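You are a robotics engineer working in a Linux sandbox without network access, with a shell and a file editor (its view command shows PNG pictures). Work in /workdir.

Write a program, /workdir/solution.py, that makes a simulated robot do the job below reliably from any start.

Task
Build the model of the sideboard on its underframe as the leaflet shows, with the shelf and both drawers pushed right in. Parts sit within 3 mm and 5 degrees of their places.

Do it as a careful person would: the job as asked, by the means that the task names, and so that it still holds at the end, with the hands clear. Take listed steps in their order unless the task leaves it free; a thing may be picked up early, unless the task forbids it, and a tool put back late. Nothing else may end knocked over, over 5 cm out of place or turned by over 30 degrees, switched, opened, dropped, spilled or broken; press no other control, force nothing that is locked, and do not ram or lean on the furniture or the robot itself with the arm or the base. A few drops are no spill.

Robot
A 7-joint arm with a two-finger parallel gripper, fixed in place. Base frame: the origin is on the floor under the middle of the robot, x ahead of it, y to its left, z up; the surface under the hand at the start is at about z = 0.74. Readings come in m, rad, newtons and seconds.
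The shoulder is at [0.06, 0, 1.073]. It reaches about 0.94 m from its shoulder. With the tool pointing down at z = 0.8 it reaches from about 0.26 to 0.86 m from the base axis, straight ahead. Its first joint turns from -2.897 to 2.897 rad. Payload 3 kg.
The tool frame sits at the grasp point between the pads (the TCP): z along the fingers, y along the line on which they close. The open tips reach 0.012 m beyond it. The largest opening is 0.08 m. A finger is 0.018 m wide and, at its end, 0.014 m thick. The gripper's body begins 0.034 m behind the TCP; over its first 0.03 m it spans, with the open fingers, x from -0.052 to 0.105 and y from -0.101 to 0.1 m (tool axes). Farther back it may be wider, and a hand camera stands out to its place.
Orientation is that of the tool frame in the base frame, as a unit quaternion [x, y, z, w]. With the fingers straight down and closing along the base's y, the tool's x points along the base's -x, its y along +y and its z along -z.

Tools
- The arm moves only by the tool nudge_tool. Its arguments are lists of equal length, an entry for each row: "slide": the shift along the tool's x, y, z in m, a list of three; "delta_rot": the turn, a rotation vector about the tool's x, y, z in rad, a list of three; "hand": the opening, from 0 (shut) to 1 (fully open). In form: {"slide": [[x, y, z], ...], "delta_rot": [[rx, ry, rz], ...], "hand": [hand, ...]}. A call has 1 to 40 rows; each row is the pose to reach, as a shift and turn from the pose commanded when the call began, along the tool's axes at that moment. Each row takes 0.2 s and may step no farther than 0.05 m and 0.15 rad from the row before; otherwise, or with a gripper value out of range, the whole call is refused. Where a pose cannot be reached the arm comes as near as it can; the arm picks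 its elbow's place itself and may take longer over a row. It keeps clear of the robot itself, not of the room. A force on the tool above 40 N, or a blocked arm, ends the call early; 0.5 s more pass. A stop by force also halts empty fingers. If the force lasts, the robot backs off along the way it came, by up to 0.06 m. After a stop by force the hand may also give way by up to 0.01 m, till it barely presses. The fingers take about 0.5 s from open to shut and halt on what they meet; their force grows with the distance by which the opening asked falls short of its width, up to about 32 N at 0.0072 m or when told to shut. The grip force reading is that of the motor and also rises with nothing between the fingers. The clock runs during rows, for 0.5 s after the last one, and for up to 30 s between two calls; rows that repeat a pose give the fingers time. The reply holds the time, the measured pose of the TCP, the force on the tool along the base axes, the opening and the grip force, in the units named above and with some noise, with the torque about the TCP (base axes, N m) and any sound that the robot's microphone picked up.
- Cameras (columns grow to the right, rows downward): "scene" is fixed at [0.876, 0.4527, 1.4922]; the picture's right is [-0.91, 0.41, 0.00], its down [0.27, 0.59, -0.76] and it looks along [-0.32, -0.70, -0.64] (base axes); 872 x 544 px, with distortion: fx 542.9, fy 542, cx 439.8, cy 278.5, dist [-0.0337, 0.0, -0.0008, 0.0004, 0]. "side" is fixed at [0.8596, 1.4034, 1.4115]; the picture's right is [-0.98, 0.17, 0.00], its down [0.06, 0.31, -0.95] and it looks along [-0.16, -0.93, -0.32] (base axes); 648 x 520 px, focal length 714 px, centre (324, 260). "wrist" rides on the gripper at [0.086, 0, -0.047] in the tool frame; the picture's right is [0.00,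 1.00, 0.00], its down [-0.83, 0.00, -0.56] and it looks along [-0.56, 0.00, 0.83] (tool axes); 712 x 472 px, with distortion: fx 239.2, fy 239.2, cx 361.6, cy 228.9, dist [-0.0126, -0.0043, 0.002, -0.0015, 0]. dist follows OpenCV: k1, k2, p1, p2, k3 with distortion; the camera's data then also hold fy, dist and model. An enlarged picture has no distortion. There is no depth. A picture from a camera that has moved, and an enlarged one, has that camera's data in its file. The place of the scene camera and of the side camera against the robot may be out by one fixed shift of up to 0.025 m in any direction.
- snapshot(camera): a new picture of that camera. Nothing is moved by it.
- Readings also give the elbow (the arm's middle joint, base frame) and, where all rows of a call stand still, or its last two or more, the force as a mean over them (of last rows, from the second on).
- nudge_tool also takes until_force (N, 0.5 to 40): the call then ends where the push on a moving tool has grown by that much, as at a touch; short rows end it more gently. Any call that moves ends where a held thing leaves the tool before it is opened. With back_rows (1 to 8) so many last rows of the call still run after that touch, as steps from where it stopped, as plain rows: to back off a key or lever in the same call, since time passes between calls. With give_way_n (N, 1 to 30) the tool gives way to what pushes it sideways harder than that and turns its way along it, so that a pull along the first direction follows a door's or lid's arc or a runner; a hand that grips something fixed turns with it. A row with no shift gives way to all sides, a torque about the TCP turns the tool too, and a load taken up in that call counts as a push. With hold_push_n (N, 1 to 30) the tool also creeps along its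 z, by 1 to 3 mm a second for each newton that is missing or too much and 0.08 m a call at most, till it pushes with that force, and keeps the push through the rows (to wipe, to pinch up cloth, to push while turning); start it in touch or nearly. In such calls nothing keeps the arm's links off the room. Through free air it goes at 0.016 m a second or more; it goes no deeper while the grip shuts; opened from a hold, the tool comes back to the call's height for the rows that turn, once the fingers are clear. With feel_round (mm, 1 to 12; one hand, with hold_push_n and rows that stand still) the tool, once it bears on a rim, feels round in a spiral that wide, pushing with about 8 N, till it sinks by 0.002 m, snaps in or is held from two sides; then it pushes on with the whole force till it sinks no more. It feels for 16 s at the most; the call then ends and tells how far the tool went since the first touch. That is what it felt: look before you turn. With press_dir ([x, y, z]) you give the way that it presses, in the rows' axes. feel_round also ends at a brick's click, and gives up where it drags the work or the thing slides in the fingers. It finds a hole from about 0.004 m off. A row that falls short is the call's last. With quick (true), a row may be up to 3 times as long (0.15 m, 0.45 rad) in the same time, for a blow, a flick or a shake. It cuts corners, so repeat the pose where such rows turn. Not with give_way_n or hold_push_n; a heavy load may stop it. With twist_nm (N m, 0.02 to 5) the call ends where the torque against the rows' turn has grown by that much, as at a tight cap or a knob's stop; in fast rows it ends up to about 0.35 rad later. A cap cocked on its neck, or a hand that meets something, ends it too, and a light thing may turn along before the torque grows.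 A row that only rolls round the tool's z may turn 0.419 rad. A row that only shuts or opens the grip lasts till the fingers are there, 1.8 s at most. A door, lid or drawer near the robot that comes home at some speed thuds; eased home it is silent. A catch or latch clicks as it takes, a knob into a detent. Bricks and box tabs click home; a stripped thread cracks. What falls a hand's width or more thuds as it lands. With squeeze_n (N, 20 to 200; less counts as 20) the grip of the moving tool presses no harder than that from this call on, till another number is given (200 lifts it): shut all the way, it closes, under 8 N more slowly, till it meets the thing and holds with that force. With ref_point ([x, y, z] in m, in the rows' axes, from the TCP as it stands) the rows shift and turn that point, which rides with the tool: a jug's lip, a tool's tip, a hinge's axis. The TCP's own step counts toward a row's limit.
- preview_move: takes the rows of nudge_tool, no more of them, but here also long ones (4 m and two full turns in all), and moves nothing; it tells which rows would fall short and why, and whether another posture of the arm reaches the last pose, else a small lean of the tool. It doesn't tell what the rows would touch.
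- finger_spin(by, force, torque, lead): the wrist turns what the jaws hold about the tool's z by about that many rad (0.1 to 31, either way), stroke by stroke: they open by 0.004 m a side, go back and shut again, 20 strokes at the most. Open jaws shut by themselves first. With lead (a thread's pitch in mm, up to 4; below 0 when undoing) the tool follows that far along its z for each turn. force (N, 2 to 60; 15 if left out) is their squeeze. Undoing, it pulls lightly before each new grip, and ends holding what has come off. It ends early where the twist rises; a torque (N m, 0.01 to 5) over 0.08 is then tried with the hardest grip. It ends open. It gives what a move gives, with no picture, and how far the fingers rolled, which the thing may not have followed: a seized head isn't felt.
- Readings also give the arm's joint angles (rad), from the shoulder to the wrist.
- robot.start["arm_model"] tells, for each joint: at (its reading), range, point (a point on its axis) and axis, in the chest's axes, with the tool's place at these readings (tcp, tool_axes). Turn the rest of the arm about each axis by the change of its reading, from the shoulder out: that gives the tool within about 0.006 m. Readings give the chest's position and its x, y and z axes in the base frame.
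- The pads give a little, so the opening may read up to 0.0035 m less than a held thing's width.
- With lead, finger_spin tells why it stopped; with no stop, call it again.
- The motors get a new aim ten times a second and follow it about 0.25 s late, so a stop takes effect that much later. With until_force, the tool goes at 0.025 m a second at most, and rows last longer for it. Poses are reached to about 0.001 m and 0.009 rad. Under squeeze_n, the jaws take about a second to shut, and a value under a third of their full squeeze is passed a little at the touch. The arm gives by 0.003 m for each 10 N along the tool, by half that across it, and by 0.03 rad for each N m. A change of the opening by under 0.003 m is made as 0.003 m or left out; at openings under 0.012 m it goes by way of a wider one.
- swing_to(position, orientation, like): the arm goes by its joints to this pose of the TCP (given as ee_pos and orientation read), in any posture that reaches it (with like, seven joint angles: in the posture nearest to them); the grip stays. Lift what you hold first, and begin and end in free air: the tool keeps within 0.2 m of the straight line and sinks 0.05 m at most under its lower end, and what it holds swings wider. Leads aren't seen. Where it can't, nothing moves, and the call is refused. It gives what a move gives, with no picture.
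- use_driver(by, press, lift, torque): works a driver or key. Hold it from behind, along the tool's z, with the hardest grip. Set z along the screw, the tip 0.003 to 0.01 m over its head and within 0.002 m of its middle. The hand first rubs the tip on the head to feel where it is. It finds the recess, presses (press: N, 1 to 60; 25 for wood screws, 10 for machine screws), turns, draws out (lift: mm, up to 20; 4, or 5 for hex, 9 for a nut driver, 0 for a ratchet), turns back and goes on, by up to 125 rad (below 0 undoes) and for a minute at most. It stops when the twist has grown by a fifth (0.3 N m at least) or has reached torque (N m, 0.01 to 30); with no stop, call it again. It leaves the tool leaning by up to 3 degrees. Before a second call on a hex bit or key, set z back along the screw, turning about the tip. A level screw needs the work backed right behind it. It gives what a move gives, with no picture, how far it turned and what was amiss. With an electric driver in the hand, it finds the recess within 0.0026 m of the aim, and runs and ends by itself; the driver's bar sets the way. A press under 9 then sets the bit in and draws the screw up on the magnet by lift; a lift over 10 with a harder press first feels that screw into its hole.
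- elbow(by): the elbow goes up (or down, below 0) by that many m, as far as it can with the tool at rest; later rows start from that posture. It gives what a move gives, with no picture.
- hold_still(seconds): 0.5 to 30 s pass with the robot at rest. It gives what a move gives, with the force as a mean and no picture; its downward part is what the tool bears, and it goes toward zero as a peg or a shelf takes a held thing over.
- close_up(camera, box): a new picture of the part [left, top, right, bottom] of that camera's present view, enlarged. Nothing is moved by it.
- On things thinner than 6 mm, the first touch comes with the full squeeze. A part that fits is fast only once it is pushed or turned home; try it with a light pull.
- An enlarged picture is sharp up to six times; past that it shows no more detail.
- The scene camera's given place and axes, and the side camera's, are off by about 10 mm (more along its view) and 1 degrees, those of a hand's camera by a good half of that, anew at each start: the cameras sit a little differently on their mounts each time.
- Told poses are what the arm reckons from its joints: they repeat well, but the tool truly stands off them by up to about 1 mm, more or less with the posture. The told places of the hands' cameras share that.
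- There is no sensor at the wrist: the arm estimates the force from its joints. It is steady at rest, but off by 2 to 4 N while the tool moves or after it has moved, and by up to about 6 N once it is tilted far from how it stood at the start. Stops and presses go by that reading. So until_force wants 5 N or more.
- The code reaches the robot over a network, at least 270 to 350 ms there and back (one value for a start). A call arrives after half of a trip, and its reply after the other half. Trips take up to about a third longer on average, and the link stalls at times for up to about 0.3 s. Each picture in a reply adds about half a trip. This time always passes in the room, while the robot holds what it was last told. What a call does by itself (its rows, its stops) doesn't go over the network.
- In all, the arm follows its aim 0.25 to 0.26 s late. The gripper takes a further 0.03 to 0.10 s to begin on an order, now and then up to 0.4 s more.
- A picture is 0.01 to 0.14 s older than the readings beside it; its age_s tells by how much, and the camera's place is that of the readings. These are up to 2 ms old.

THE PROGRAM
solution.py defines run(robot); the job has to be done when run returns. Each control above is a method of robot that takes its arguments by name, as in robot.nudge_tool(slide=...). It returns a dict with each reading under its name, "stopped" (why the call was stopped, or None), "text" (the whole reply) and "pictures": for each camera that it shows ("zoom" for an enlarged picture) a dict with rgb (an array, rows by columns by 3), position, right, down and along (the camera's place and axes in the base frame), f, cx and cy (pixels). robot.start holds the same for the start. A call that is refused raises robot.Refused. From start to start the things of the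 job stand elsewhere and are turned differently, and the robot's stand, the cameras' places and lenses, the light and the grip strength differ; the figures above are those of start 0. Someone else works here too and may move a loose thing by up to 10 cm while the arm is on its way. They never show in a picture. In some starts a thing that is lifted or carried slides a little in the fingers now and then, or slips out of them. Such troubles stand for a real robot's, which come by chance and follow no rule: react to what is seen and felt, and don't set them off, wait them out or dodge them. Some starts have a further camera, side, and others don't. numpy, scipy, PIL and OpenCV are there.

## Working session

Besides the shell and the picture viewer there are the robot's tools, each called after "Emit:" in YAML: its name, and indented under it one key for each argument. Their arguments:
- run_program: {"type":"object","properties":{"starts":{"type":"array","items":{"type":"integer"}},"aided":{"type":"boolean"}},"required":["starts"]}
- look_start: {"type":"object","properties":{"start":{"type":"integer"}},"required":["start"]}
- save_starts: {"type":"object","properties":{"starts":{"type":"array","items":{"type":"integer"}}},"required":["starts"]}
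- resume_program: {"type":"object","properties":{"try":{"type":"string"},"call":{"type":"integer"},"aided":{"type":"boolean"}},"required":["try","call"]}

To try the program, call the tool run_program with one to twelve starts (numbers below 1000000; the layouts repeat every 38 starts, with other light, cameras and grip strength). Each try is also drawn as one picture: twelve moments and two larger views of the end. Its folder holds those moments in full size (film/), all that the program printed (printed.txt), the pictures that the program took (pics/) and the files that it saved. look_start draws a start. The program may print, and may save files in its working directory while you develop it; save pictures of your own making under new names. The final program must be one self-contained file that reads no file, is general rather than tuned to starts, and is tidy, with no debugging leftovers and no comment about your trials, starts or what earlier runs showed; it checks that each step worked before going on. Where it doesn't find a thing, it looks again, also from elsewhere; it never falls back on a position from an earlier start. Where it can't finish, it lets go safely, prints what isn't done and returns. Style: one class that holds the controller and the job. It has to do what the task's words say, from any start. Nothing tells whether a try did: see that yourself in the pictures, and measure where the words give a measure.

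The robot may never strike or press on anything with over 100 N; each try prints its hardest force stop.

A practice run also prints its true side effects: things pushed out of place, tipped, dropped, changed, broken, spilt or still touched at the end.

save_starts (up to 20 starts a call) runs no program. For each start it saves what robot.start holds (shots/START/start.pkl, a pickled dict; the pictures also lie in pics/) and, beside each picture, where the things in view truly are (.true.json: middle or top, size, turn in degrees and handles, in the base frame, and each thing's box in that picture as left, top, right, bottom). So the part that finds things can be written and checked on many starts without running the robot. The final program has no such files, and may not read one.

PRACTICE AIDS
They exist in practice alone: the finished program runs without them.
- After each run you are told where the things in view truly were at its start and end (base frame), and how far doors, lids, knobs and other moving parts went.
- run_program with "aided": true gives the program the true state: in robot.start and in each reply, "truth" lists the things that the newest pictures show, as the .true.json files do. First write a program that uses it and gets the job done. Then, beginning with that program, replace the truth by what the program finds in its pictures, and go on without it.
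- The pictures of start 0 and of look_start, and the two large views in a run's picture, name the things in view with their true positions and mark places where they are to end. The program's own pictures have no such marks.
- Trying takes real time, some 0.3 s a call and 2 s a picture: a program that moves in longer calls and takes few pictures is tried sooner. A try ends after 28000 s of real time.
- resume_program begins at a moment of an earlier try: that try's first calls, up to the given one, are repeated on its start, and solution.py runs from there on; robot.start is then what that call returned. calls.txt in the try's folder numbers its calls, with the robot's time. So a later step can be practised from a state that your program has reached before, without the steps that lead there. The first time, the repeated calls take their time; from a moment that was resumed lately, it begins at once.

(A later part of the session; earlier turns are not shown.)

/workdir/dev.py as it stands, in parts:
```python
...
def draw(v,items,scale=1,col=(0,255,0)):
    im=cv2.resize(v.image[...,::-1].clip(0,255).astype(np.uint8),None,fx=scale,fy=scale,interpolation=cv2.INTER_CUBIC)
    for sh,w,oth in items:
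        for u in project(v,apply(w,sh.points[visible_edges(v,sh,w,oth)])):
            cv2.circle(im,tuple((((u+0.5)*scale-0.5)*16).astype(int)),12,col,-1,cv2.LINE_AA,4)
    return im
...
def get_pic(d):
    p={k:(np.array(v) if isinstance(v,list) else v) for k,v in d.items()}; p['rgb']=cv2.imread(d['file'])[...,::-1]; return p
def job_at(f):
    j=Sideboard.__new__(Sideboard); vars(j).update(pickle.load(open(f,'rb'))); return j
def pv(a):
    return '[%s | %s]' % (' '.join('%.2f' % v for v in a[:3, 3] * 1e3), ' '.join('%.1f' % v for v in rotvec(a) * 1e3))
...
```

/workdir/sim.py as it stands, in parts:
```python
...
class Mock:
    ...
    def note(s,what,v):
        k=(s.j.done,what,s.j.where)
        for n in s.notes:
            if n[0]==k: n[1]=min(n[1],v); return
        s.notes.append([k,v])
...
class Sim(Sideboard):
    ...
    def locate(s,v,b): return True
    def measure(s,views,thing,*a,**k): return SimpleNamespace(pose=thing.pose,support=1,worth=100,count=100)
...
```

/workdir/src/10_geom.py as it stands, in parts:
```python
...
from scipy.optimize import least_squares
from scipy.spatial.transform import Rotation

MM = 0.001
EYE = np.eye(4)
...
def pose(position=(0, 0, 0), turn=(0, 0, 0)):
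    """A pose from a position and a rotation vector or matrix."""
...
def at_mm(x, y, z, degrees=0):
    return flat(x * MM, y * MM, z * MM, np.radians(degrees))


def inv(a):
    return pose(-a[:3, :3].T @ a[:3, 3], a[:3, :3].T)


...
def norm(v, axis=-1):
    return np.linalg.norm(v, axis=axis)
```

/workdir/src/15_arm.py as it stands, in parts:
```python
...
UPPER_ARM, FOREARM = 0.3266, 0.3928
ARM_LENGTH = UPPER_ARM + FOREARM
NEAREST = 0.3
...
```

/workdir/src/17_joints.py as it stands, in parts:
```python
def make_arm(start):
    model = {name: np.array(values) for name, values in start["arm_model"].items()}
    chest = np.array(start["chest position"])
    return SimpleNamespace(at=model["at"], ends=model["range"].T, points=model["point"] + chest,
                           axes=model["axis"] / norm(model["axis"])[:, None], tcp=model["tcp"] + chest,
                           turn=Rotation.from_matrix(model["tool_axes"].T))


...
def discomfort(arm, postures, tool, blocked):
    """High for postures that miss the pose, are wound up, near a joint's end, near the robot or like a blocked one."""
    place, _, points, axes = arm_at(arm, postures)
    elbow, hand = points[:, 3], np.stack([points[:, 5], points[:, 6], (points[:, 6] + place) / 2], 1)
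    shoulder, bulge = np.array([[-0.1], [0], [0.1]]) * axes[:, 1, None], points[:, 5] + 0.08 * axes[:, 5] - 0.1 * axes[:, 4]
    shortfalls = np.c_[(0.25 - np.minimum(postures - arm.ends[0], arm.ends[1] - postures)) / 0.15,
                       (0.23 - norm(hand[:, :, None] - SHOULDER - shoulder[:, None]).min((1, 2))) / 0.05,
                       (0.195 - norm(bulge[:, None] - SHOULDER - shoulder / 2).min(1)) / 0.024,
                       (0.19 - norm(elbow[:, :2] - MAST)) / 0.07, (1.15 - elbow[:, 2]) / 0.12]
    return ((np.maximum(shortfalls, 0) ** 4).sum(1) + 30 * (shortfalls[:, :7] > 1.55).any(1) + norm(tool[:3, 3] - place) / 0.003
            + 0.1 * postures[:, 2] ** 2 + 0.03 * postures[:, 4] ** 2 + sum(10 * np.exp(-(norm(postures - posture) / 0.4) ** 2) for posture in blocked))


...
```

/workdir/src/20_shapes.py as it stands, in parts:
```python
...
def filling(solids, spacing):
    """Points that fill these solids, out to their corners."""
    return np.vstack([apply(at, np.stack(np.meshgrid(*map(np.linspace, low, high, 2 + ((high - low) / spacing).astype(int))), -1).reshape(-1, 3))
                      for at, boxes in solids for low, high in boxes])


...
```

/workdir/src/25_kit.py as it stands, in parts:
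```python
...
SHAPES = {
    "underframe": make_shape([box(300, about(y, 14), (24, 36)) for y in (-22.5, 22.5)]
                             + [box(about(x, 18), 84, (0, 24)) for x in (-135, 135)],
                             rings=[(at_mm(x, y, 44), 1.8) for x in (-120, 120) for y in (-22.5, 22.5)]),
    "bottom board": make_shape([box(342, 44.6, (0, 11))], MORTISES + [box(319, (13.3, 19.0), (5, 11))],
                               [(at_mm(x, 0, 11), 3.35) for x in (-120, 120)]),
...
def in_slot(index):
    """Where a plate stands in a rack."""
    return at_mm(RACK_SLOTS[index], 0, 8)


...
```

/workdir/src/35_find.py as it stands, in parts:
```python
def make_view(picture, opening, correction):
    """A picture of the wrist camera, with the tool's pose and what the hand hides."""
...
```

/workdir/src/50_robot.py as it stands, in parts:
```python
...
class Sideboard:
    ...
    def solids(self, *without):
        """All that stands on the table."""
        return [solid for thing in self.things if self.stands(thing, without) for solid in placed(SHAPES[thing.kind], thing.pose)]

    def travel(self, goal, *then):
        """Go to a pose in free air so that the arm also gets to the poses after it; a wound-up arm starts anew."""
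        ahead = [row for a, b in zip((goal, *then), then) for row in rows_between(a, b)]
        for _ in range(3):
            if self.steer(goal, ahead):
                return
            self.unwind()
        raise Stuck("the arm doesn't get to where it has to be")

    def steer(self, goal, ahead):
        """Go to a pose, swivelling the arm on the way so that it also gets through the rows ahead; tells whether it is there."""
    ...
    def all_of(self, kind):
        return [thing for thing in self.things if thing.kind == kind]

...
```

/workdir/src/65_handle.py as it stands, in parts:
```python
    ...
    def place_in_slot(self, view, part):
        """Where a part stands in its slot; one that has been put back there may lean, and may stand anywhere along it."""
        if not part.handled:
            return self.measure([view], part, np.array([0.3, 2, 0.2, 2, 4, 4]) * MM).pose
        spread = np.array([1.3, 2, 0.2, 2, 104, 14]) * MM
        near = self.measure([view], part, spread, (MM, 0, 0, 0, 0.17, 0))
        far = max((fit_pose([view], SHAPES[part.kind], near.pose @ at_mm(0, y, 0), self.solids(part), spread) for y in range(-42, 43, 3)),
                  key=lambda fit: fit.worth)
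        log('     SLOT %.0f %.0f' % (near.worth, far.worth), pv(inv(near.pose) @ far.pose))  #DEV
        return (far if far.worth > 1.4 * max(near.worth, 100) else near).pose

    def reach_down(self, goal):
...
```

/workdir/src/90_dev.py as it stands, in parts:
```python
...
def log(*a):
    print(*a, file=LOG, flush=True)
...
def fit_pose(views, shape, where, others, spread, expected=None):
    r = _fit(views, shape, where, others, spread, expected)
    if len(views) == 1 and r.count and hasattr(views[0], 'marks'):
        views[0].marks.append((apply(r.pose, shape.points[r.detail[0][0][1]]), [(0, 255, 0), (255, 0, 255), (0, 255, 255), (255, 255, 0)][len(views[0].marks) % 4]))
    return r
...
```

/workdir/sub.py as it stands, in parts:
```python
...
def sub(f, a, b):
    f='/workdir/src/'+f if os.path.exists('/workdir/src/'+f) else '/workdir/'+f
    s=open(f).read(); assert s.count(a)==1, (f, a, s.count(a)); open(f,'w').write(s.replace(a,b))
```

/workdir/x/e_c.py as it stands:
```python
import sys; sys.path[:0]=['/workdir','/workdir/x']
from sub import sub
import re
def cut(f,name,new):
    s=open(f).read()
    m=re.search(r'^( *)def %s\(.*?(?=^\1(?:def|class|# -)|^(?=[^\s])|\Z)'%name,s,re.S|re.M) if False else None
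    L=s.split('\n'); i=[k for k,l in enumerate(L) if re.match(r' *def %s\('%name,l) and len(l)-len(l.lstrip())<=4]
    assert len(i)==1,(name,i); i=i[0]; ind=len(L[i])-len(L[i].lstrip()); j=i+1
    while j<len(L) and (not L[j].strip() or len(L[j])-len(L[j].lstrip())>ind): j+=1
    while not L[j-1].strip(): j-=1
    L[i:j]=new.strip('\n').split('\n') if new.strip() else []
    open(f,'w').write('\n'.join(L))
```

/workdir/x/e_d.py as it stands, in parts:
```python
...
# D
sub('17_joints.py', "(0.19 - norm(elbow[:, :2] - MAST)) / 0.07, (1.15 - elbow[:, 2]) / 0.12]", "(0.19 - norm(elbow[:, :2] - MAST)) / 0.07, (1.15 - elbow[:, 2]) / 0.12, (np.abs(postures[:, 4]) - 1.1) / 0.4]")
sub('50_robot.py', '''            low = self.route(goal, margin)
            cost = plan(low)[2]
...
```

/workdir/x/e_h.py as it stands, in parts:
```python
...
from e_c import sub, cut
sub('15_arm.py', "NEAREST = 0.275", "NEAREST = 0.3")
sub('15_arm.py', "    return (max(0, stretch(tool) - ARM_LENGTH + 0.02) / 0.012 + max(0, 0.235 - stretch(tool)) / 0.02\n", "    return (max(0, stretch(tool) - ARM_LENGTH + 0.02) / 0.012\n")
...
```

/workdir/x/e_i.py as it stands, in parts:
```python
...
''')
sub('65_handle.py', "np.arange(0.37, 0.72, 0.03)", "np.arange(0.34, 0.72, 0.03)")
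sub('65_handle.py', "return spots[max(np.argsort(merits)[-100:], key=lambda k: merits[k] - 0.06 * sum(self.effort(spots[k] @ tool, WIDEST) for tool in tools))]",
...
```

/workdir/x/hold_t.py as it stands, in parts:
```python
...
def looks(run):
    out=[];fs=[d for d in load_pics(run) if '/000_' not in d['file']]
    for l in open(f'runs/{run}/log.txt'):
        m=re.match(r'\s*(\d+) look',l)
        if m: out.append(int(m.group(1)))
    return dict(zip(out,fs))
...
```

```bash
cd /workdir && cat /tmp/v65b.py; grep -n "measure wide\|measure narrow\|MOUNT" runs/044_start65/log.txt | tail -20 | cut -c1-160; cat sim.py | head -80
```

```text
import sys; sys.path[:0]=['/workdir','/workdir/x']
from dev import *
import dev; dev.log=lambda *a:None
import re
def looks(run):
    out=[];fs=[d for d in load_pics(run) if '/000_' not in d['file']]
    for l in open(f'runs/{run}/log.txt'):
        m=re.match(r'\s*(\d+) look',l)
        if m: out.append(int(m.group(1)))
    return dict(zip(out,fs))
L=looks('044_start65')
j=job_at('runs/044_start65/ck0301.pkl')
part=[p for p in j.all_of('wide panel') if p.base is not j.model][0]; rack=part.base
v=make_view(get_pic(L[323]),0.014,j.correction)
part.seat=in_slot(2); part.pose=rack.pose@part.seat
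print(j.locate(v,rack))
sh=SHAPES['wide panel']; oth=j.solids(part)
side=pose((0,0,0.0383),(np.pi/2,0,0))@pose((0,0,-0.047))
res=[]
for name,rest in (('up',EYE),('side',side)):
  for y in np.arange(-40,41,10):
    w=rack.pose@part.seat@at_mm(0,y,0)@rest
    w=search_pose([v],sh,w,oth,np.array([1*MM,6*MM,0,0,0.03,0]) if name=='up' else np.array([1*MM,0,6*MM,0,0,0.03]))
    f=fit_pose([v],sh,w,oth,np.array([1,2,2,2,20,20])*MM)
    print(name,y,'%.2f w%.0f'%(f.support,f.worth),pv(inv(rack.pose@part.seat)@f.pose@inv(rest)))
    res.append(f)
b=max(res,key=lambda f:f.worth)
ims=[draw(v,[(sh,b.pose,oth)])]
# holds
grip=[g for g in spare_grips('wide panel') if abs(g.pose[1,3]-0.0293)<1e-4 and g.toll]
for g in grip: print(pv(g.pose))
g=[g for g in grip if pv(g.pose).startswith('[0.00 29.30 85.00 | 1760')][0]
v=make_view(get_pic(L[311]),0.0042,j.correction); v.hand=v.hand[:1]
res=[]
for turn in np.arange(-0.9,0.91,0.15):
    h=pose((0,0.0021,0),(0,turn,0))@inv(g.pose)
    ih=join([(sh,h)]); ih.weight*=1+4*np.abs(ih.along[:,1])
    w=v.tool
    for share in (1,.4): w=search_pose([v],ih,w,oth,np.array([5*MM,0,5*MM,0,0.08,0])*share,7)
    f=fit_pose([v],ih,w,oth,np.array([2*MM,.3*MM,2*MM,.0015,.03,.0015]))
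    print('%.2f'%turn,'%.2f w%.0f'%(f.support,f.worth),pv(inv(v.tool)@f.pose)); res.append((f.worth,f.pose@h))
ims.append(draw(v,[(sh,max(res,key=lambda r:r[0])[1],oth)],1))
cv2.imwrite('/tmp/a.png',np.hstack([cv2.resize(i,(712,472)) for i in ims]))
335:MOUNT upright effort 0.77 polar [ 1.32  0.8   0.83  1.35 -0.   -0.01]
364:MOUNT upright effort 54.89 polar [1.1  0.54 0.74 1.15 0.65 1.43]
399:MOUNT upright effort 49.32 polar [0.39 0.52 0.74 0.05 1.57 0.08]
438:MOUNT upright effort 0.04 polar [ 1.37  0.66  0.83  1.3  -0.    0.  ]
482:MOUNT wide panel effort 0.10 polar [ 0.24  0.73  0.82 -0.8  -0.   -0.  ]
487:     measure wide panel sup 0.70 n88 d [0.08 -0.03 -0.02 | -0.7 -1.1 -1.8] doubt [0.16 0.2  0.2  1.62 1.7  1.69]
521:     measure wide panel sup 0.85 n52 d [-0.04 0.39 -0.09 | -2.0 -2.6 -8.4] doubt [0.47 0.53 0.61 3.96 5.12 3.46]
525:MOUNT narrow panel effort 0.10 polar [ 0.27  0.76  0.83 -0.83 -0.    0.  ]
530:     measure narrow panel sup 0.77 n126 d [0.04 0.04 -0.03 | -0.6 -0.5 -1.7] doubt [0.07 0.19 0.2  1.58 0.96 1.15]
563:     measure narrow panel sup 0.91 n46 d [-0.04 0.44 -0.04 | -3.1 -2.8 0.8] doubt [0.47 0.54 0.62 4.01 5.12 3.8 ]
567:MOUNT narrow panel effort 0.47 polar [ 0.29  0.79  0.83 -0.86 -0.    0.  ]
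572:     measure narrow panel sup 0.64 n90 d [-0.15 0.01 -0.02 | -0.4 2.1 -0.9] doubt [0.16 0.26 0.2  1.9  1.76 1.65]
605:     measure narrow panel sup 0.83 n46 d [-0.03 0.24 0.17 | -1.7 -2.5 -0.3] doubt [0.47 0.54 0.62 4.   5.13 3.84]
609:MOUNT wide panel effort 2.65 polar [ 0.32  0.82  0.83 -0.89 -0.    0.01]
615:     measure wide panel sup 0.54 n116 d [-0.01 0.02 0.04 | -0.0 0.8 -0.6] doubt [0.08 0.2  0.18 1.99 0.94 1.56]
649:MOUNT wide panel effort 0.10 polar [ 0.23  0.73  0.83 -0.79  0.   -0.  ]
654:     measure wide panel sup 0.43 n108 d [-0.29 2.09 -0.01 | -0.2 1.3 -1.4] doubt [0.12 0.51 0.2  1.97 1.43 1.86]
694:MOUNT wide panel effort 5.81 polar [ 0.82  0.63  0.86 -1.2  -0.01  0.07]
714:MOUNT wide panel effort 5.89 polar [ 0.79  0.62  0.86 -1.19 -0.01 -0.01]
744:MOUNT wide panel effort 49.25 polar [ 0.6   0.75  0.74  0.44 -1.41 -0.67]
# kinematic dry run of the whole job with perfect vision
exec(open('dev.py').read())
import os
def layout(s):
    for f in sorted(glob.glob('runs/0[2-9]*_start*/log.txt'),reverse=True):
        r=f.split('/')[1]
        if int(r[:3])>25 and int(r.split('start')[1])%38==s and 'surveyed real' in open(f).read():
            return ck_of(r,'surveyed')
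    if os.path.exists(f'v/things{s}.pkl'):
        j=ck_of('026_start0' if os.path.exists('runs/026_start0') else '026_start1','surveyed'); j.things=pickle.load(open(f'v/things{s}.pkl','rb'))
        for t in j.things: t.eased=None
        j.model=j.all_of('underframe')[0]
        if j.model.pose[:3,1]@(j.model.pose[:3,3]-SHOULDER)<0: j.model.pose=j.model.pose@HALF_TURN
        j.ground=depth_map(np.vstack([apply(t.pose,corners(SHAPES[t.kind]))[:,:2] for t in j.things if t.kind!='leaflet']))
        return j
class Refused(Exception): pass
search_pose=lambda v,s,w,*a: w
class Mock:
    Refused=Refused
    def __init__(s,job,q): s.j=job; s.q=np.array([q],float); s.cmd=job.tool(); s.w=0.08; s.rows=0; s.sw=0; s.notes=[]; s.trace=[]; s.grab=None
    def reply(s,T):
        return {'ee_pos':list(T[:3,3]-s.j.offset),'orientation':list(Rotation.from_matrix(T[:3,:3]).as_quat()),'joint angles':list(s.q[0]),'gripper_width':s.w,'stopped':None,'force':[0,0,0],'time':0}
    def nudge_tool(s,slide,delta_rot,hand,**o):
        j=s.j; base=j.aim; prev=EYE; worst=(1,0); room=(1,0)
        s.w=max(hand[-1]*.08, s.grab.width-.0015) if s.grab and hand[-1]==0 else hand[-1]*.08
        if hand[-1]>0 and not j.held and not j.taking: s.grab=None
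        obs=j.solids(*j.ignore) if j.travelling else None
        for a,b in zip(slide,delta_rot):
            st=pose(a,b); d=inv(prev)@st; prev=st
            assert norm(d[:3,3])<=0.05 and norm(rotvec(d))<=0.15,(d,j.done)
            T=base@st; s.q=follow(j.arm,s.q,T)[0]; s.rows+=1
            pl,_,P,A=arm_at(j.arm,s.q); m=np.minimum(s.q-j.arm.ends[0],j.arm.ends[1]-s.q)[0]
            bar=norm(np.stack([P[0,5],P[0,6],(P[0,6]+pl[0])/2])[:,None]-(SHOULDER+np.array([[-.1],[0],[.1]])*A[0,1])).min()
            if m.min()<0.05: s.note('lim q%d'%(m.argmin()+1),m.min())
            if bar<0.17: s.note('bar',bar)
            bul=norm(P[0,5]+.08*A[0,5]-.1*A[0,4]-SHOULDER-np.array([[-.05],[0],[.05]])*A[0,1]).min()
            if bul<0.165: s.note('BULGE',bul)
            if norm(P[0,3,:2]-MAST)<0.12: s.note('mast',norm(P[0,3,:2]-MAST))
            if norm(pl[0]-T[:3,3])>0.002: s.note('reach',-norm(pl[0]-T[:3,3]))
            if obs is not None:
                c=clearance([(T,hand_boxes(s.w))]+(placed(SHAPES[j.held.kind],T@j.hold) if j.held else []),obs)
                if c<0.008: s.note('room',c)
            elif not j.held or 1:
                c=clearance([(T,hand_boxes(s.w)[6:])],j.solids()+[(flat(0,0,j.table),np.array([box(3000,3000,(-100,0))]))])
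                if c<0.002: s.note('HAND',c)
            s.trace.append((j.done,T,j.held and (j.held.kind,T@j.hold)))
        if j.verbose and j.done in j.verbose: print(j.done,j.where,len(slide),'polar',to_polar(T),'q',s.q[0],file=sys.stderr)
        return s.reply(T)
    def note(s,what,v):
        k=(s.j.done,what,s.j.where)
        for n in s.notes:
            if n[0]==k: n[1]=min(n[1],v); return
        s.notes.append([k,v])
    def swing_to(s,position,orientation,like):
        s.q=np.array([like]); s.sw+=1
        if s.j.verbose and s.j.done in s.j.verbose: print('   swivel',s.q[0],file=sys.stderr)
        T=pose(np.add(position,s.j.offset),Rotation.from_quat(orientation).as_matrix()); s.q=follow(s.j.arm,s.q,T)[0]
        return s.reply(T)
class Sim(Sideboard):
    travelling=False; ignore=(); taking=False; where=''
    def survey(s): pass
    def look(s,points=None): return SimpleNamespace(hand=[],tool=s.tool())
    def locate(s,v,b): return True
    def measure(s,views,thing,*a,**k): return SimpleNamespace(pose=thing.pose,support=1,worth=100,count=100)
    def measure_hold(s,v,*a,**k): pass
    def place_in_slot(s,v,part): return part.pose
    def inspect(s): return []
    def ck(s,l=''): pass
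    def ext(s,*a): pass
    def shove(s,*a): return 0
    def seek(s,*a): pass
    def drag(s,*a): s.near.append("DRAG"); return super().drag(*a)
    def travel(s,*a):
        s.travelling=True; s.where='T>'+sys._getframe(1).f_code.co_name; super().travel(*a); s.travelling=False
    def send(s,rows,free=True,**o):
        if not s.travelling:
            f=sys._getframe(1)
            while f.f_code.co_name in('line','set_hand','steady','enter'): f=f.f_back
            s.where=f.f_code.co_name
        return super().send(rows,free,**o)
```

```bash
cd /workdir && cat > /tmp/v111.py <<'E'
import sys; sys.path[:0]=['/workdir','/workdir/x']
from dev import *
import dev; dev.log=lambda *a:None
import re
from hold_t import looks
ims=[]
for run,ck,call in (('046_start111','0296',322),('044_start65','0301',323)):
    L=looks(run)
    j=job_at(f'runs/{run}/ck{ck}.pkl')
    part=[p for p in j.all_of('wide panel') if p.base is not j.model][0]; rack=part.base
    v=make_view(get_pic(L[call]),0.0146,j.correction)
    part.seat=in_slot(2); part.pose=rack.pose@part.seat
    print(j.locate(v,rack))
    sh=SHAPES['wide panel']; oth=j.solids(part); nom=rack.pose@part.seat
    spread = np.array([1.3, 2, 0.2, 2, 104, 14]) * MM
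    res=[]
    for y in (-33,0,33):
      for x in (-1.5,0,1.5):
        for lean in (-0.14,-0.07,-0.035,0,0.035,0.07,0.14):
            f=fit_pose([v],sh,nom@pose((x*MM,y*MM,0),(0,lean,0)),oth,spread)
            res.append((f.worth,f.support,x,y,lean,f.pose))
    res.sort(key=lambda r:-r[0])
    for r in res[:8]: print('w%.0f %.2f'%r[:2],r[2:5],pv(inv(nom)@r[5]))
    ims.append(cv2.resize(draw(v,[],1),(900,600))); ims.append(cv2.resize(draw(v,[(sh,res[0][5],oth)],1),(900,600)))
cv2.imwrite('/tmp/b111.png',np.vstack([np.hstack(ims[:2]),np.hstack(ims[2:])]))
E
python3 /tmp/v111.py; sed -n 10,34p src/25_kit.py
```

```text
True
w568 0.63 (-1.5, 0, -0.035) [0.38 0.14 0.06 | 1.3 -51.5 0.2]
w563 0.62 (0, 0, -0.07) [0.40 0.13 0.03 | 1.4 -51.8 -0.0]
w559 0.60 (0, 0, -0.035) [0.39 0.12 0.01 | 1.4 -51.6 0.2]
w394 0.55 (1.5, 0, -0.07) [0.43 0.09 -0.08 | 1.4 -52.4 -0.5]
w284 0.62 (-1.5, -33, -0.035) [0.06 -32.70 0.04 | 0.4 -55.4 -18.6]
w283 0.59 (1.5, -33, 0) [0.13 -32.52 -0.02 | -0.3 10.9 -7.7]
w278 0.61 (0, -33, -0.07) [0.10 -32.75 -0.01 | 0.8 -56.1 -19.1]
w230 0.67 (0, -33, 0) [0.11 -32.49 -0.01 | -0.2 -1.6 0.5]
True
w671 0.61 (1.5, 33, 0) [-0.15 33.78 0.04 | -0.2 0.1 -0.8]
w668 0.61 (0, 33, 0) [-0.15 33.78 0.04 | -0.2 0.2 -0.8]
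w650 0.54 (-1.5, 33, 0.035) [0.02 33.77 0.00 | -0.2 -1.5 -0.3]
w599 0.48 (-1.5, 33, 0) [-0.18 33.78 0.04 | -0.2 0.4 -1.3]
w590 0.51 (1.5, 33, -0.035) [3.84 33.57 0.06 | -1.8 -42.5 -1.7]
w304 0.34 (1.5, 33, 0.035) [-0.30 33.32 -0.02 | 2.3 54.5 -2.3]
w298 0.34 (0, 33, 0.035) [-0.27 33.29 -0.07 | 2.2 54.2 -2.9]
w285 0.53 (1.5, 0, 0) [-0.16 2.10 -0.02 | -0.2 0.5 0.7]
KNOB = at_mm(0, -51.3, 19.35) @ pose(turn=(np.pi / 2, 0, 0))
HALF_TURN = flat(0, 0, 0, np.pi)


def rack_shape(slot):
    return make_shape([box(200, 100, (0, 30))], [box(about(x, slot), 100, (8, 30)) for x in RACK_SLOTS])


SHAPES = {
    "underframe": make_shape([box(300, about(y, 14), (24, 36)) for y in (-22.5, 22.5)]
                             + [box(about(x, 18), 84, (0, 24)) for x in (-135, 135)],
                             rings=[(at_mm(x, y, 44), 1.8) for x in (-120, 120) for y in (-22.5, 22.5)]),
    "bottom board": make_shape([box(342, 44.6, (0, 11))], MORTISES + [box(319, (13.3, 19.0), (5, 11))],
                               [(at_mm(x, 0, 11), 3.35) for x in (-120, 120)]),
    "top board": make_shape([box(348, 44.6, (0, 11))], MORTISES),
    "upright": make_shape(UPRIGHT),
    "grooved upright": make_shape(UPRIGHT, [box((-3.5, -1.1), 89.5, (50.5, 56.5))]),
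    "wide panel": make_shape([box(5, 76.6, (0, 94))]),
    "narrow panel": make_shape([box(5, 69.5, (0, 94))]),
    "door": make_shape([box(5, 77, (0, 94))]),
    "shelf": make_shape([box(5, 74.4, (0, 80.5))]),
    "drawer": make_shape([box(69.8, 80, (0, 38.7))], [box(61.8, (-35, 36), (3, 38.7))], [(KNOB, 5.3)]),
    "upright rack": rack_shape(8.4),
    "panel rack": rack_shape(6.4),
    "leaflet": join([(make_shape([box(420, (6, 306), (-2, 0)), box((8, 191), (30, 80), (0, 0.3))]), LEAFLET_SLOPE)]),
```

View /tmp/b111.png

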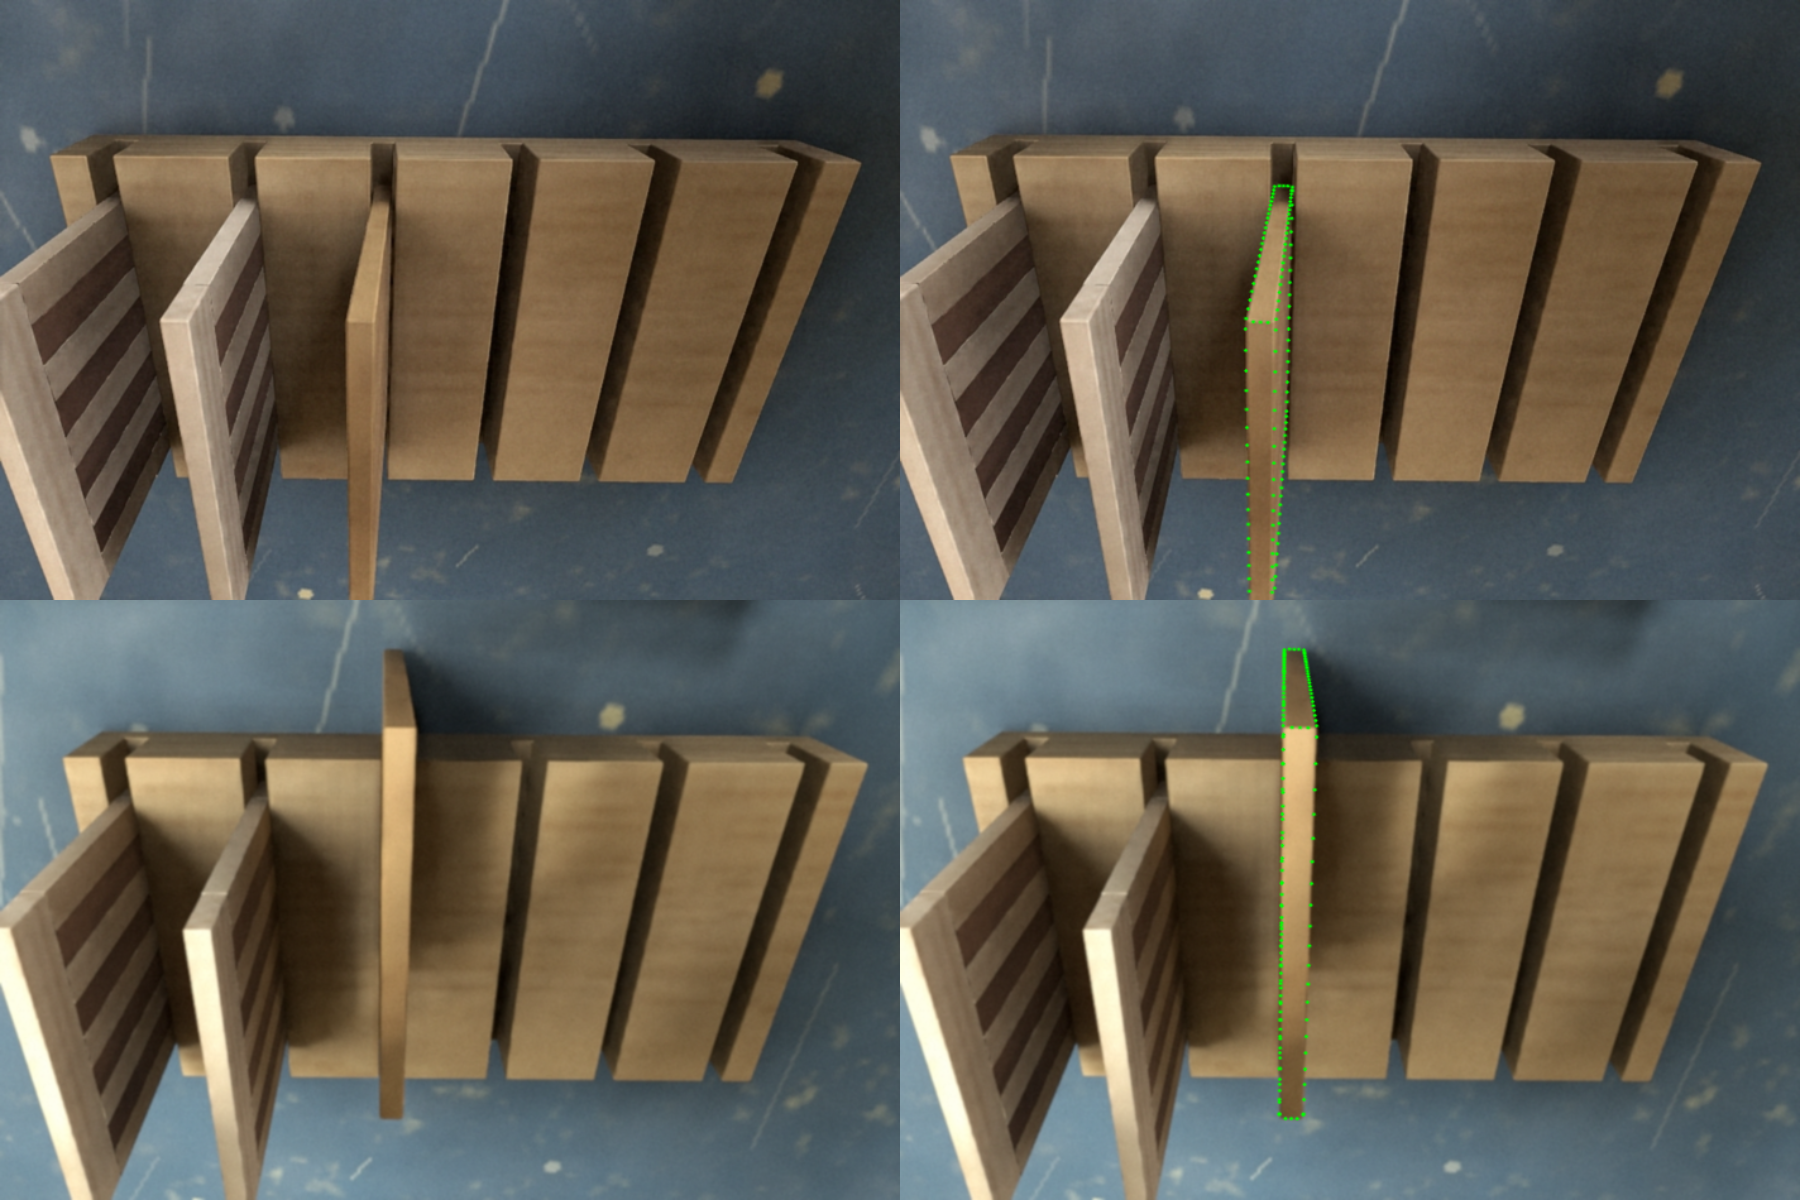

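```bash
cd /workdir && python3 - <<'E'
import sys; sys.path[:0]=['/workdir','/workdir/x']
from e_c import sub, cut
sub('65_handle.py','''        near = self.measure([view], part, spread, (MM, 0, 0, 0, 0.17, 0))
        far = max((fit_pose([view], SHAPES[part.kind], near.pose @ at_mm(0, y, 0), self.solids(part), spread) for y in range(-42, 43, 3)),
                  key=lambda fit: fit.worth)
        log('     SLOT %.0f %.0f' % (near.worth, far.worth), pv(inv(near.pose) @ far.pose))  #DEV
        return (far if far.worth > 1.4 * max(near.worth, 100) else near).pose
''','''        others = self.solids(part)
        fits = [fit_pose([view], SHAPES[part.kind], part.pose @ pose((0, y * MM, 0), (0, lean, 0)), others, spread)
                for y in range(-42, 43, 3) for lean in (-0.14, -0.055, 0, 0.055, 0.14)]
        near = self.measure([view], part, spread, (MM, 0, 0, 0, 0.17, 0))
        best = max(fits, key=lambda fit: fit.worth * (1.4 if norm((fit.pose - part.pose)[:3, 3]) < 4 * MM else 1))
        log('     SLOT %.0f %.0f' % (near.worth, best.worth), pv(inv(near.pose) @ best.pose))  #DEV
        return (best if best.worth > 1.3 * max(near.worth, 150) else near).pose
''')
sub('10_geom.py','from scipy.spatial.transform','from scipy.spatial import KDTree\nfrom scipy.spatial.transform')
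sub('17_joints.py','''                           turn=Rotation.from_matrix(model["tool_axes"].T))''','''                           turn=Rotation.from_matrix(model["tool_axes"].T), around=KDTree(np.zeros((1, 3))))''')
sub('17_joints.py','''are wound up, near a joint's end, near the robot or like a blocked one."""''','''are wound up, near a joint's end, near the robot or the things around, or like a blocked one."""''')
sub('17_joints.py','''    shortfalls = np.c_[(0.25''','''    forearm = points[:, 5, None] + FOREARM_BALLS[:, :1] * axes[:, 5, None] - FOREARM_BALLS[:, 1:2] * axes[:, 4, None]
    gaps = arm.around.query(forearm, distance_upper_bound=0.08)[0] - FOREARM_BALLS[:, 2]
    shortfalls = np.c_[(0.25''')
sub('17_joints.py','''(1.15 - elbow[:, 2]) / 0.12]''','''(1.15 - elbow[:, 2]) / 0.12, np.minimum((0.025 - gaps.min(1)) / 0.016, 2.2)]''')
sub('15_arm.py','''ARM_LENGTH = ''','''# Balls round the forearm's side plate: how far each is beside the wrist and back from it, and its radius.
FOREARM_BALLS = np.array([(0.075, 0, 0.055), (0.085, 0.07, 0.04), (0.07, 0.14, 0.04)])
ARM_LENGTH = ''')
sub('50_robot.py','''        for _ in range(3):
            if self.steer(goal, ahead):''','''        self.arm.around = KDTree(filling([ROBOT_FOOT] + self.solids(), 0.012))
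        for _ in range(3):
            if self.steer(goal, ahead):'''.replace('[ROBOT_FOOT] + self.solids()','self.solids() or [(EYE, np.zeros((1, 2, 3)))]'))
E
grep -n "arm.around" -B3 -A3 src/50_robot.py; sed -n 80,140p sim.py; cat simall.sh; cat src/90_dev.py | sed -n 1,96p
```

```text
100-    def travel(self, goal, *then):
101-        """Go to a pose in free air so that the arm also gets to the poses after it; a wound-up arm starts anew."""
102-        ahead = [row for a, b in zip((goal, *then), then) for row in rows_between(a, b)]
103:        self.arm.around = KDTree(filling(self.solids() or [(EYE, np.zeros((1, 2, 3)))], 0.012))
104-        for _ in range(3):
105-            if self.steer(goal, ahead):
106-                return
        return super().send(rows,free,**o)
    def take(s,part,grip):
        s.robot.grab=grip; s.taking=True; r=super().take(part,grip); s.taking=False; return r
    def bring_near(s,part):
        s.near.append(part.kind); return super().bring_near(part)
def simulate(n,verbose=(),quiet=True):
    global log
    j0=layout(n)
    if j0 is None: return None
    j=Sim.__new__(Sim); vars(j).update(vars(j0)); j.near=[]; j.verbose=verbose
    if not hasattr(j,'arm'): j.arm=make_arm(pickle.load(open('shots/0/start.pkl','rb')))
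    for t in j.things: t.handled=False; t.faint=False; t.home=t.pose
    if j.ground.shape[-1]==2: j.ground=depth_map(j.ground[:,0])
    j.failed_grips=[]; j.aim=j.tool(); j.robot=Mock(j,j.reply['joint angles'])
    costs=[]
    def qlog(*a):
        if a[0].startswith('     plan cost'):
            if a[1:]==(0,0): costs.append([j.done,j.where,1e9])
            costs[-1][2]=min(costs[-1][2],float(a[0].split()[-1]))
        if 'unwind' in a[0]: j.near.append('UNWIND')
    log=qlog if quiet else print
    t=time.time()
    import io,contextlib
    with contextlib.redirect_stdout(io.StringIO() if quiet else sys.stdout) as out: j.build()
    print(n,'done',j.done,'rows',j.robot.rows,'swivels',j.robot.sw,'t %.0f'%(time.time()-t),j.near,out.getvalue()[:70].strip() if quiet and j.done<18 else '',' '.join('%d:%s@%s=%.3f'%(*k,v) for k,v in j.robot.notes),'COSTS',' '.join('%d%s=%.0f'%tuple(c) for c in costs if c[2]>25),'R %.2f'%to_polar(j.model.pose)[1],flush=True)
    return j
if __name__=='__main__':
    for n in (map(int,sys.argv[1].split(',')) if len(sys.argv)>1 else range(38)): simulate(n,[int(a) for a in sys.argv[2:]])
export OMP_NUM_THREADS=1 OPENBLAS_NUM_THREADS=1; (python3 sim.py ${1:-33,10,3,0,1,2,4,5,6,8,9} > /tmp/s1.txt 2>&1 & python3 sim.py ${2:-12,29,7,11,13,15,19,21,24,31,35} > /tmp/s2.txt 2>&1; wait); cat /tmp/s1.txt /tmp/s2.txt | sed -e "s/done 18 //; s/'//g; s/=0\./=./g; s/=-0\./=-./g"
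import pickle, time, traceback, os
np.set_printoptions(suppress=True, precision=2, linewidth=200)
CAP = 900
LOG = open('log.txt', 'w')
def log(*a):
    print(*a, file=LOG, flush=True)
def pv(a):
    return '[%s | %s]' % (' '.join('%.2f' % v for v in a[:3, 3] * 1e3), ' '.join('%.1f' % v for v in rotvec(a) * 1e3))
class Spy:
    def __init__(s, robot, n): s.r = robot; s.n = n; s.start = robot.start; s.Refused = robot.Refused
    def __getattr__(s, name):
        def call(**kw):
            r = getattr(s.r, name)(**kw); s.n += 1
            if s.n > CAP: raise RuntimeError('cap')
            return r
        return call
def overlay(v, items, name):
    im = np.ascontiguousarray(v.image[..., ::-1].clip(0, 255).astype(np.uint8))
    for pts, col in items:
        for u in project(v, pts):
            if abs(u).max() < 1e4: cv2.circle(im, tuple((u * 16).astype(int)), 10, col, -1, cv2.LINE_AA, 4)
    cv2.imwrite(name, im, [cv2.IMWRITE_JPEG_QUALITY, 90])
_fit = fit_pose
def fit_pose(views, shape, where, others, spread, expected=None):
    r = _fit(views, shape, where, others, spread, expected)
    if len(views) == 1 and r.count and hasattr(views[0], 'marks'):
        views[0].marks.append((apply(r.pose, shape.points[r.detail[0][0][1]]), [(0, 255, 0), (255, 0, 255), (0, 255, 255), (255, 255, 0)][len(views[0].marks) % 4]))
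    return r
class Dev(Sideboard):
    last = None; resumed = False
    def survey(s):
        if s.model is None: super().survey(); s.ck('surveyed')
    def flush(s):
        if s.last is not None and s.last.marks: overlay(s.last, s.last.marks, 'fit%04d.jpg' % s.last.n)
    def look(s, points=None):
        s.flush(); v = super().look(points); v.marks = []; v.n = s.robot.n; s.last = v
        log('%4d look f%.0f off %s' % (s.robot.n, v.fx, pv(inv(s.tool()) @ v.tool)))
        return v
    def send(s, rows, free=True, **o):
        if not rows: return True
        g = rows[-1]; r = super().send(rows, free, **o); p = s.reply
        rel = pv(inv(s.model.pose) @ s.tool() @ s.hold) if s.held and norm((s.tool() - s.model.pose)[:2, 3]) < 0.25 else ''
        e = s.tool(); F = p.get('mean force', p['force'])
        log('%4d t%.0f send n%d %s err %s F%s q%s w%.1f %s %s' % (s.robot.n, p['time'], len(rows), o or '', pv(pose(e[:3, 3] - g[:3, 3], e[:3, :3] @ g[:3, :3].T)), list(F), ','.join('%.1f' % v for v in p['joint angles']), p['gripper_width'] * 1e3, rel, p['stopped'] or ('' if r else 'MISS')))
        extra = [k for k in p if k not in KEYS]
        if extra: log('      ', {k: p[k] for k in extra})
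        return r
    def measure(s, views, thing, *a, **k):
        r = super().measure(views, thing, *a, **k)
        log('     measure %s%s sup %.2f n%d d %s doubt %s' % (thing.kind, '', r.support, r.count, pv(inv(thing.pose) @ r.pose), r.doubt * 1e3))
        return r
    def measure_hold(s, view, *a, **k):
        h = s.hold; r = super().measure_hold(view, *a, **k)
        log('     hold sup %.2f w%d d(tool) %s doubt %s' % (r.support, r.worth, pv(s.hold @ inv(h)), r.doubt * 1e3))
        return r
    def ck(s, label=''):
        d = {k: v for k, v in vars(s).items() if k not in ('robot', 'last')}
        d['reply'] = {k: v for k, v in s.reply.items() if k != 'pictures'}
        d['lens'] = SimpleNamespace(**{**vars(s.lens), 'image': np.zeros((472, 712, 1), np.uint8)})
        pickle.dump(d, open('ck%04d.pkl' % s.robot.n, 'wb')); log('CK', s.robot.n, label, 'real %.0f' % (time.time() - T0))
    def ext(s, P, size, cam='scene'):
        pic = s.fixed.get(cam)
        if pic is None: return
        d = np.array(P) - pic['position']; z = d @ pic['along']; u = pic['f'] * d @ pic['right'] / z + pic['cx']; v = pic['f'] * d @ pic['down'] / z + pic['cy']; w = pic['f'] * size / z
        try: s.robot.close_up(camera=cam, box=[int(max(0, u - w)), int(max(0, v - w * .62)), int(min(u + w, 2 * pic['cx'] - 20)), int(min(v + w * .62, 2 * pic['cy'] - 20))])
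        except s.robot.Refused as e: log('ext refused', e)
KEYS = {'stops so far', 'stopped', 'text', 'time', 'ee_pos', 'orientation', 'force', 'torque', 'gripper_width', 'finger_force', 'joint angles', 'elbow', 'chest position', 'chest axes', 'pictures', 'mean force', 'truth', "joints allow a turn about the tool's z of"}
T0 = time.time()
def old_middles(f):
    import re
    ys, cur = [0.0], 0
    for l in open(os.path.dirname(f) + '/log.txt'):
        if l.startswith('STEP 15'): break
        if l.startswith('MOUNT'): cur = 0
        m = re.search(r'hold sup ([\d.]+).*d\(tool\) \[([^|]*)\|', l)
        if m: cur += float(m.group(2).split()[1]) * MM; ys.append(cur)
    return ys
def run(robot):
    if robot.start['time'] > 1:
        import glob
        cks = [(f, pickle.load(open(f, 'rb'))) for f in sorted(glob.glob('/workdir/runs/*/ck*.pkl'), reverse=True)]
        f, d = min(cks, key=lambda c: norm(np.subtract(c[1]['reply']['ee_pos'], robot.start['ee_pos'])) + 1e-4 * abs(c[1]['reply']['time'] - robot.start['time']))
        log('resumed', f)
        job = Dev.__new__(Dev); vars(job).update(d); job.robot = Spy(robot, int(f[-8:-4])); job.resumed = True
        job.arm = make_arm(pickle.load(open('/workdir/shots/0/start.pkl', 'rb'))) if not hasattr(job, 'arm') else job.arm
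        for t in job.things: t.handled = getattr(t, 'handled', False); t.faint = getattr(t, 'faint', False)
        job.middles = getattr(job, 'middles', None) or old_middles(f)
        job.failed_grips = getattr(job, 'failed_grips', []); job.lens.ignored = None
        if job.ground.shape[-1] == 2: job.ground = depth_map(job.ground[:, 0])
    else:
        job = Dev(Spy(robot, 0)); job.fixed = {k: {a: b for a, b in p.items() if a != 'rgb'} for k, p in robot.start['pictures'].items()}
    try:
        main(job)
    except Exception:
        log(traceback.format_exc()); print(traceback.format_exc()[-600:])
    job.flush(); log('END real %.0f' % (time.time() - T0))
```

```bash
cd /workdir && python3 - <<'E'
import sys; sys.path[:0]=['/workdir','/workdir/x']
from e_c import sub, cut
sub('50_robot.py','''        self.arm.around = KDTree(filling(self.solids() or [(EYE, np.zeros((1, 2, 3)))], 0.012))
''','''        if self.things:
            self.arm.around = KDTree(filling(self.solids(), 0.012))
''')
sub('17_joints.py','around=KDTree(np.zeros((1, 3))))','around=KDTree(np.zeros((0, 3))))')
s=open('sim.py').read()
s=s.replace("""            if bul<0.165""","""            fb=P[0,5]+FOREARM_BALLS[:,:1]*A[0,5]-FOREARM_BALLS[:,1:2]*A[0,4]; gap=(j.arm.around.query(fb)[0]-FOREARM_BALLS[:,2]).min()
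            if gap<0.008: s.note('FORE',gap)
            if bul<0.165""")
s=s.replace("""    for t in j.things: t.handled=False""","""    j.arm.around=KDTree(np.zeros((0,3)))
    for t in j.things: t.handled=False""")
open('sim.py','w').write(s)
from scipy.spatial import KDTree
import numpy as np
print(KDTree(np.zeros((0,3))).query(np.ones((2,3,3)),distance_upper_bound=0.08)[0])
E
time bash simall.sh 35,22,25,10 9,13,19,0
```

```text
[[inf inf inf]
 [inf inf inf]]
35 rows 2504 swivels 12 t 53 [upright, upright, upright, wide panel, drawer, drawer]  17:room@T>take=.007 COSTS  R 0.60
22 rows 2236 swivels 28 t 58 [narrow panel, wide panel, drawer]  10:FORE@lower=.006 10:FORE@let_go=.006 13:bar@T>take=.157 13:bar@take=.169 16:room@T>take=.004 COSTS 13T>take=38 R 0.55
25 rows 2281 swivels 22 t 59 [narrow panel, wide panel, drawer]  9:FORE@reach_down=.006 9:FORE@take=.006 10:FORE@reach_down=.003 10:FORE@take=.003 16:room@T>sight=.007 COSTS  R 0.61
10 rows 2178 swivels 45 t 75 [drawer, drawer]  13:bar@T>take=.161 13:bar@take=.169 15:reach@T>view_model=-.002 COSTS 13T>take=34 16T>sight=37 R 0.49
9 rows 2279 swivels 29 t 65 [upright, drawer]   COSTS  R 0.53
13 rows 2205 swivels 10 t 51 [narrow panel, wide panel]   COSTS  R 0.62
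19 rows 2571 swivels 59 t 101 [narrow panel, narrow panel, wide panel, drawer]  8:FORE@reach_down=.006 8:FORE@take=.006 9:FORE@reach_down=.008 9:FORE@take=.008 17:HAND@reach_down=-.001 17:HAND@take=-.001 COSTS  R 0.54
0 rows 2388 swivels 45 t 73 [upright, upright, drawer, drawer]  13:bar@T>take=.169 15:bar@T>sight=.166 17:room@T>set_down=.008 17:bar@T>sight=.165 17:bar@slide_in=.169 COSTS  R 0.48
real	4m50.018s
user	8m50.649s
sys	0m1.342s
```

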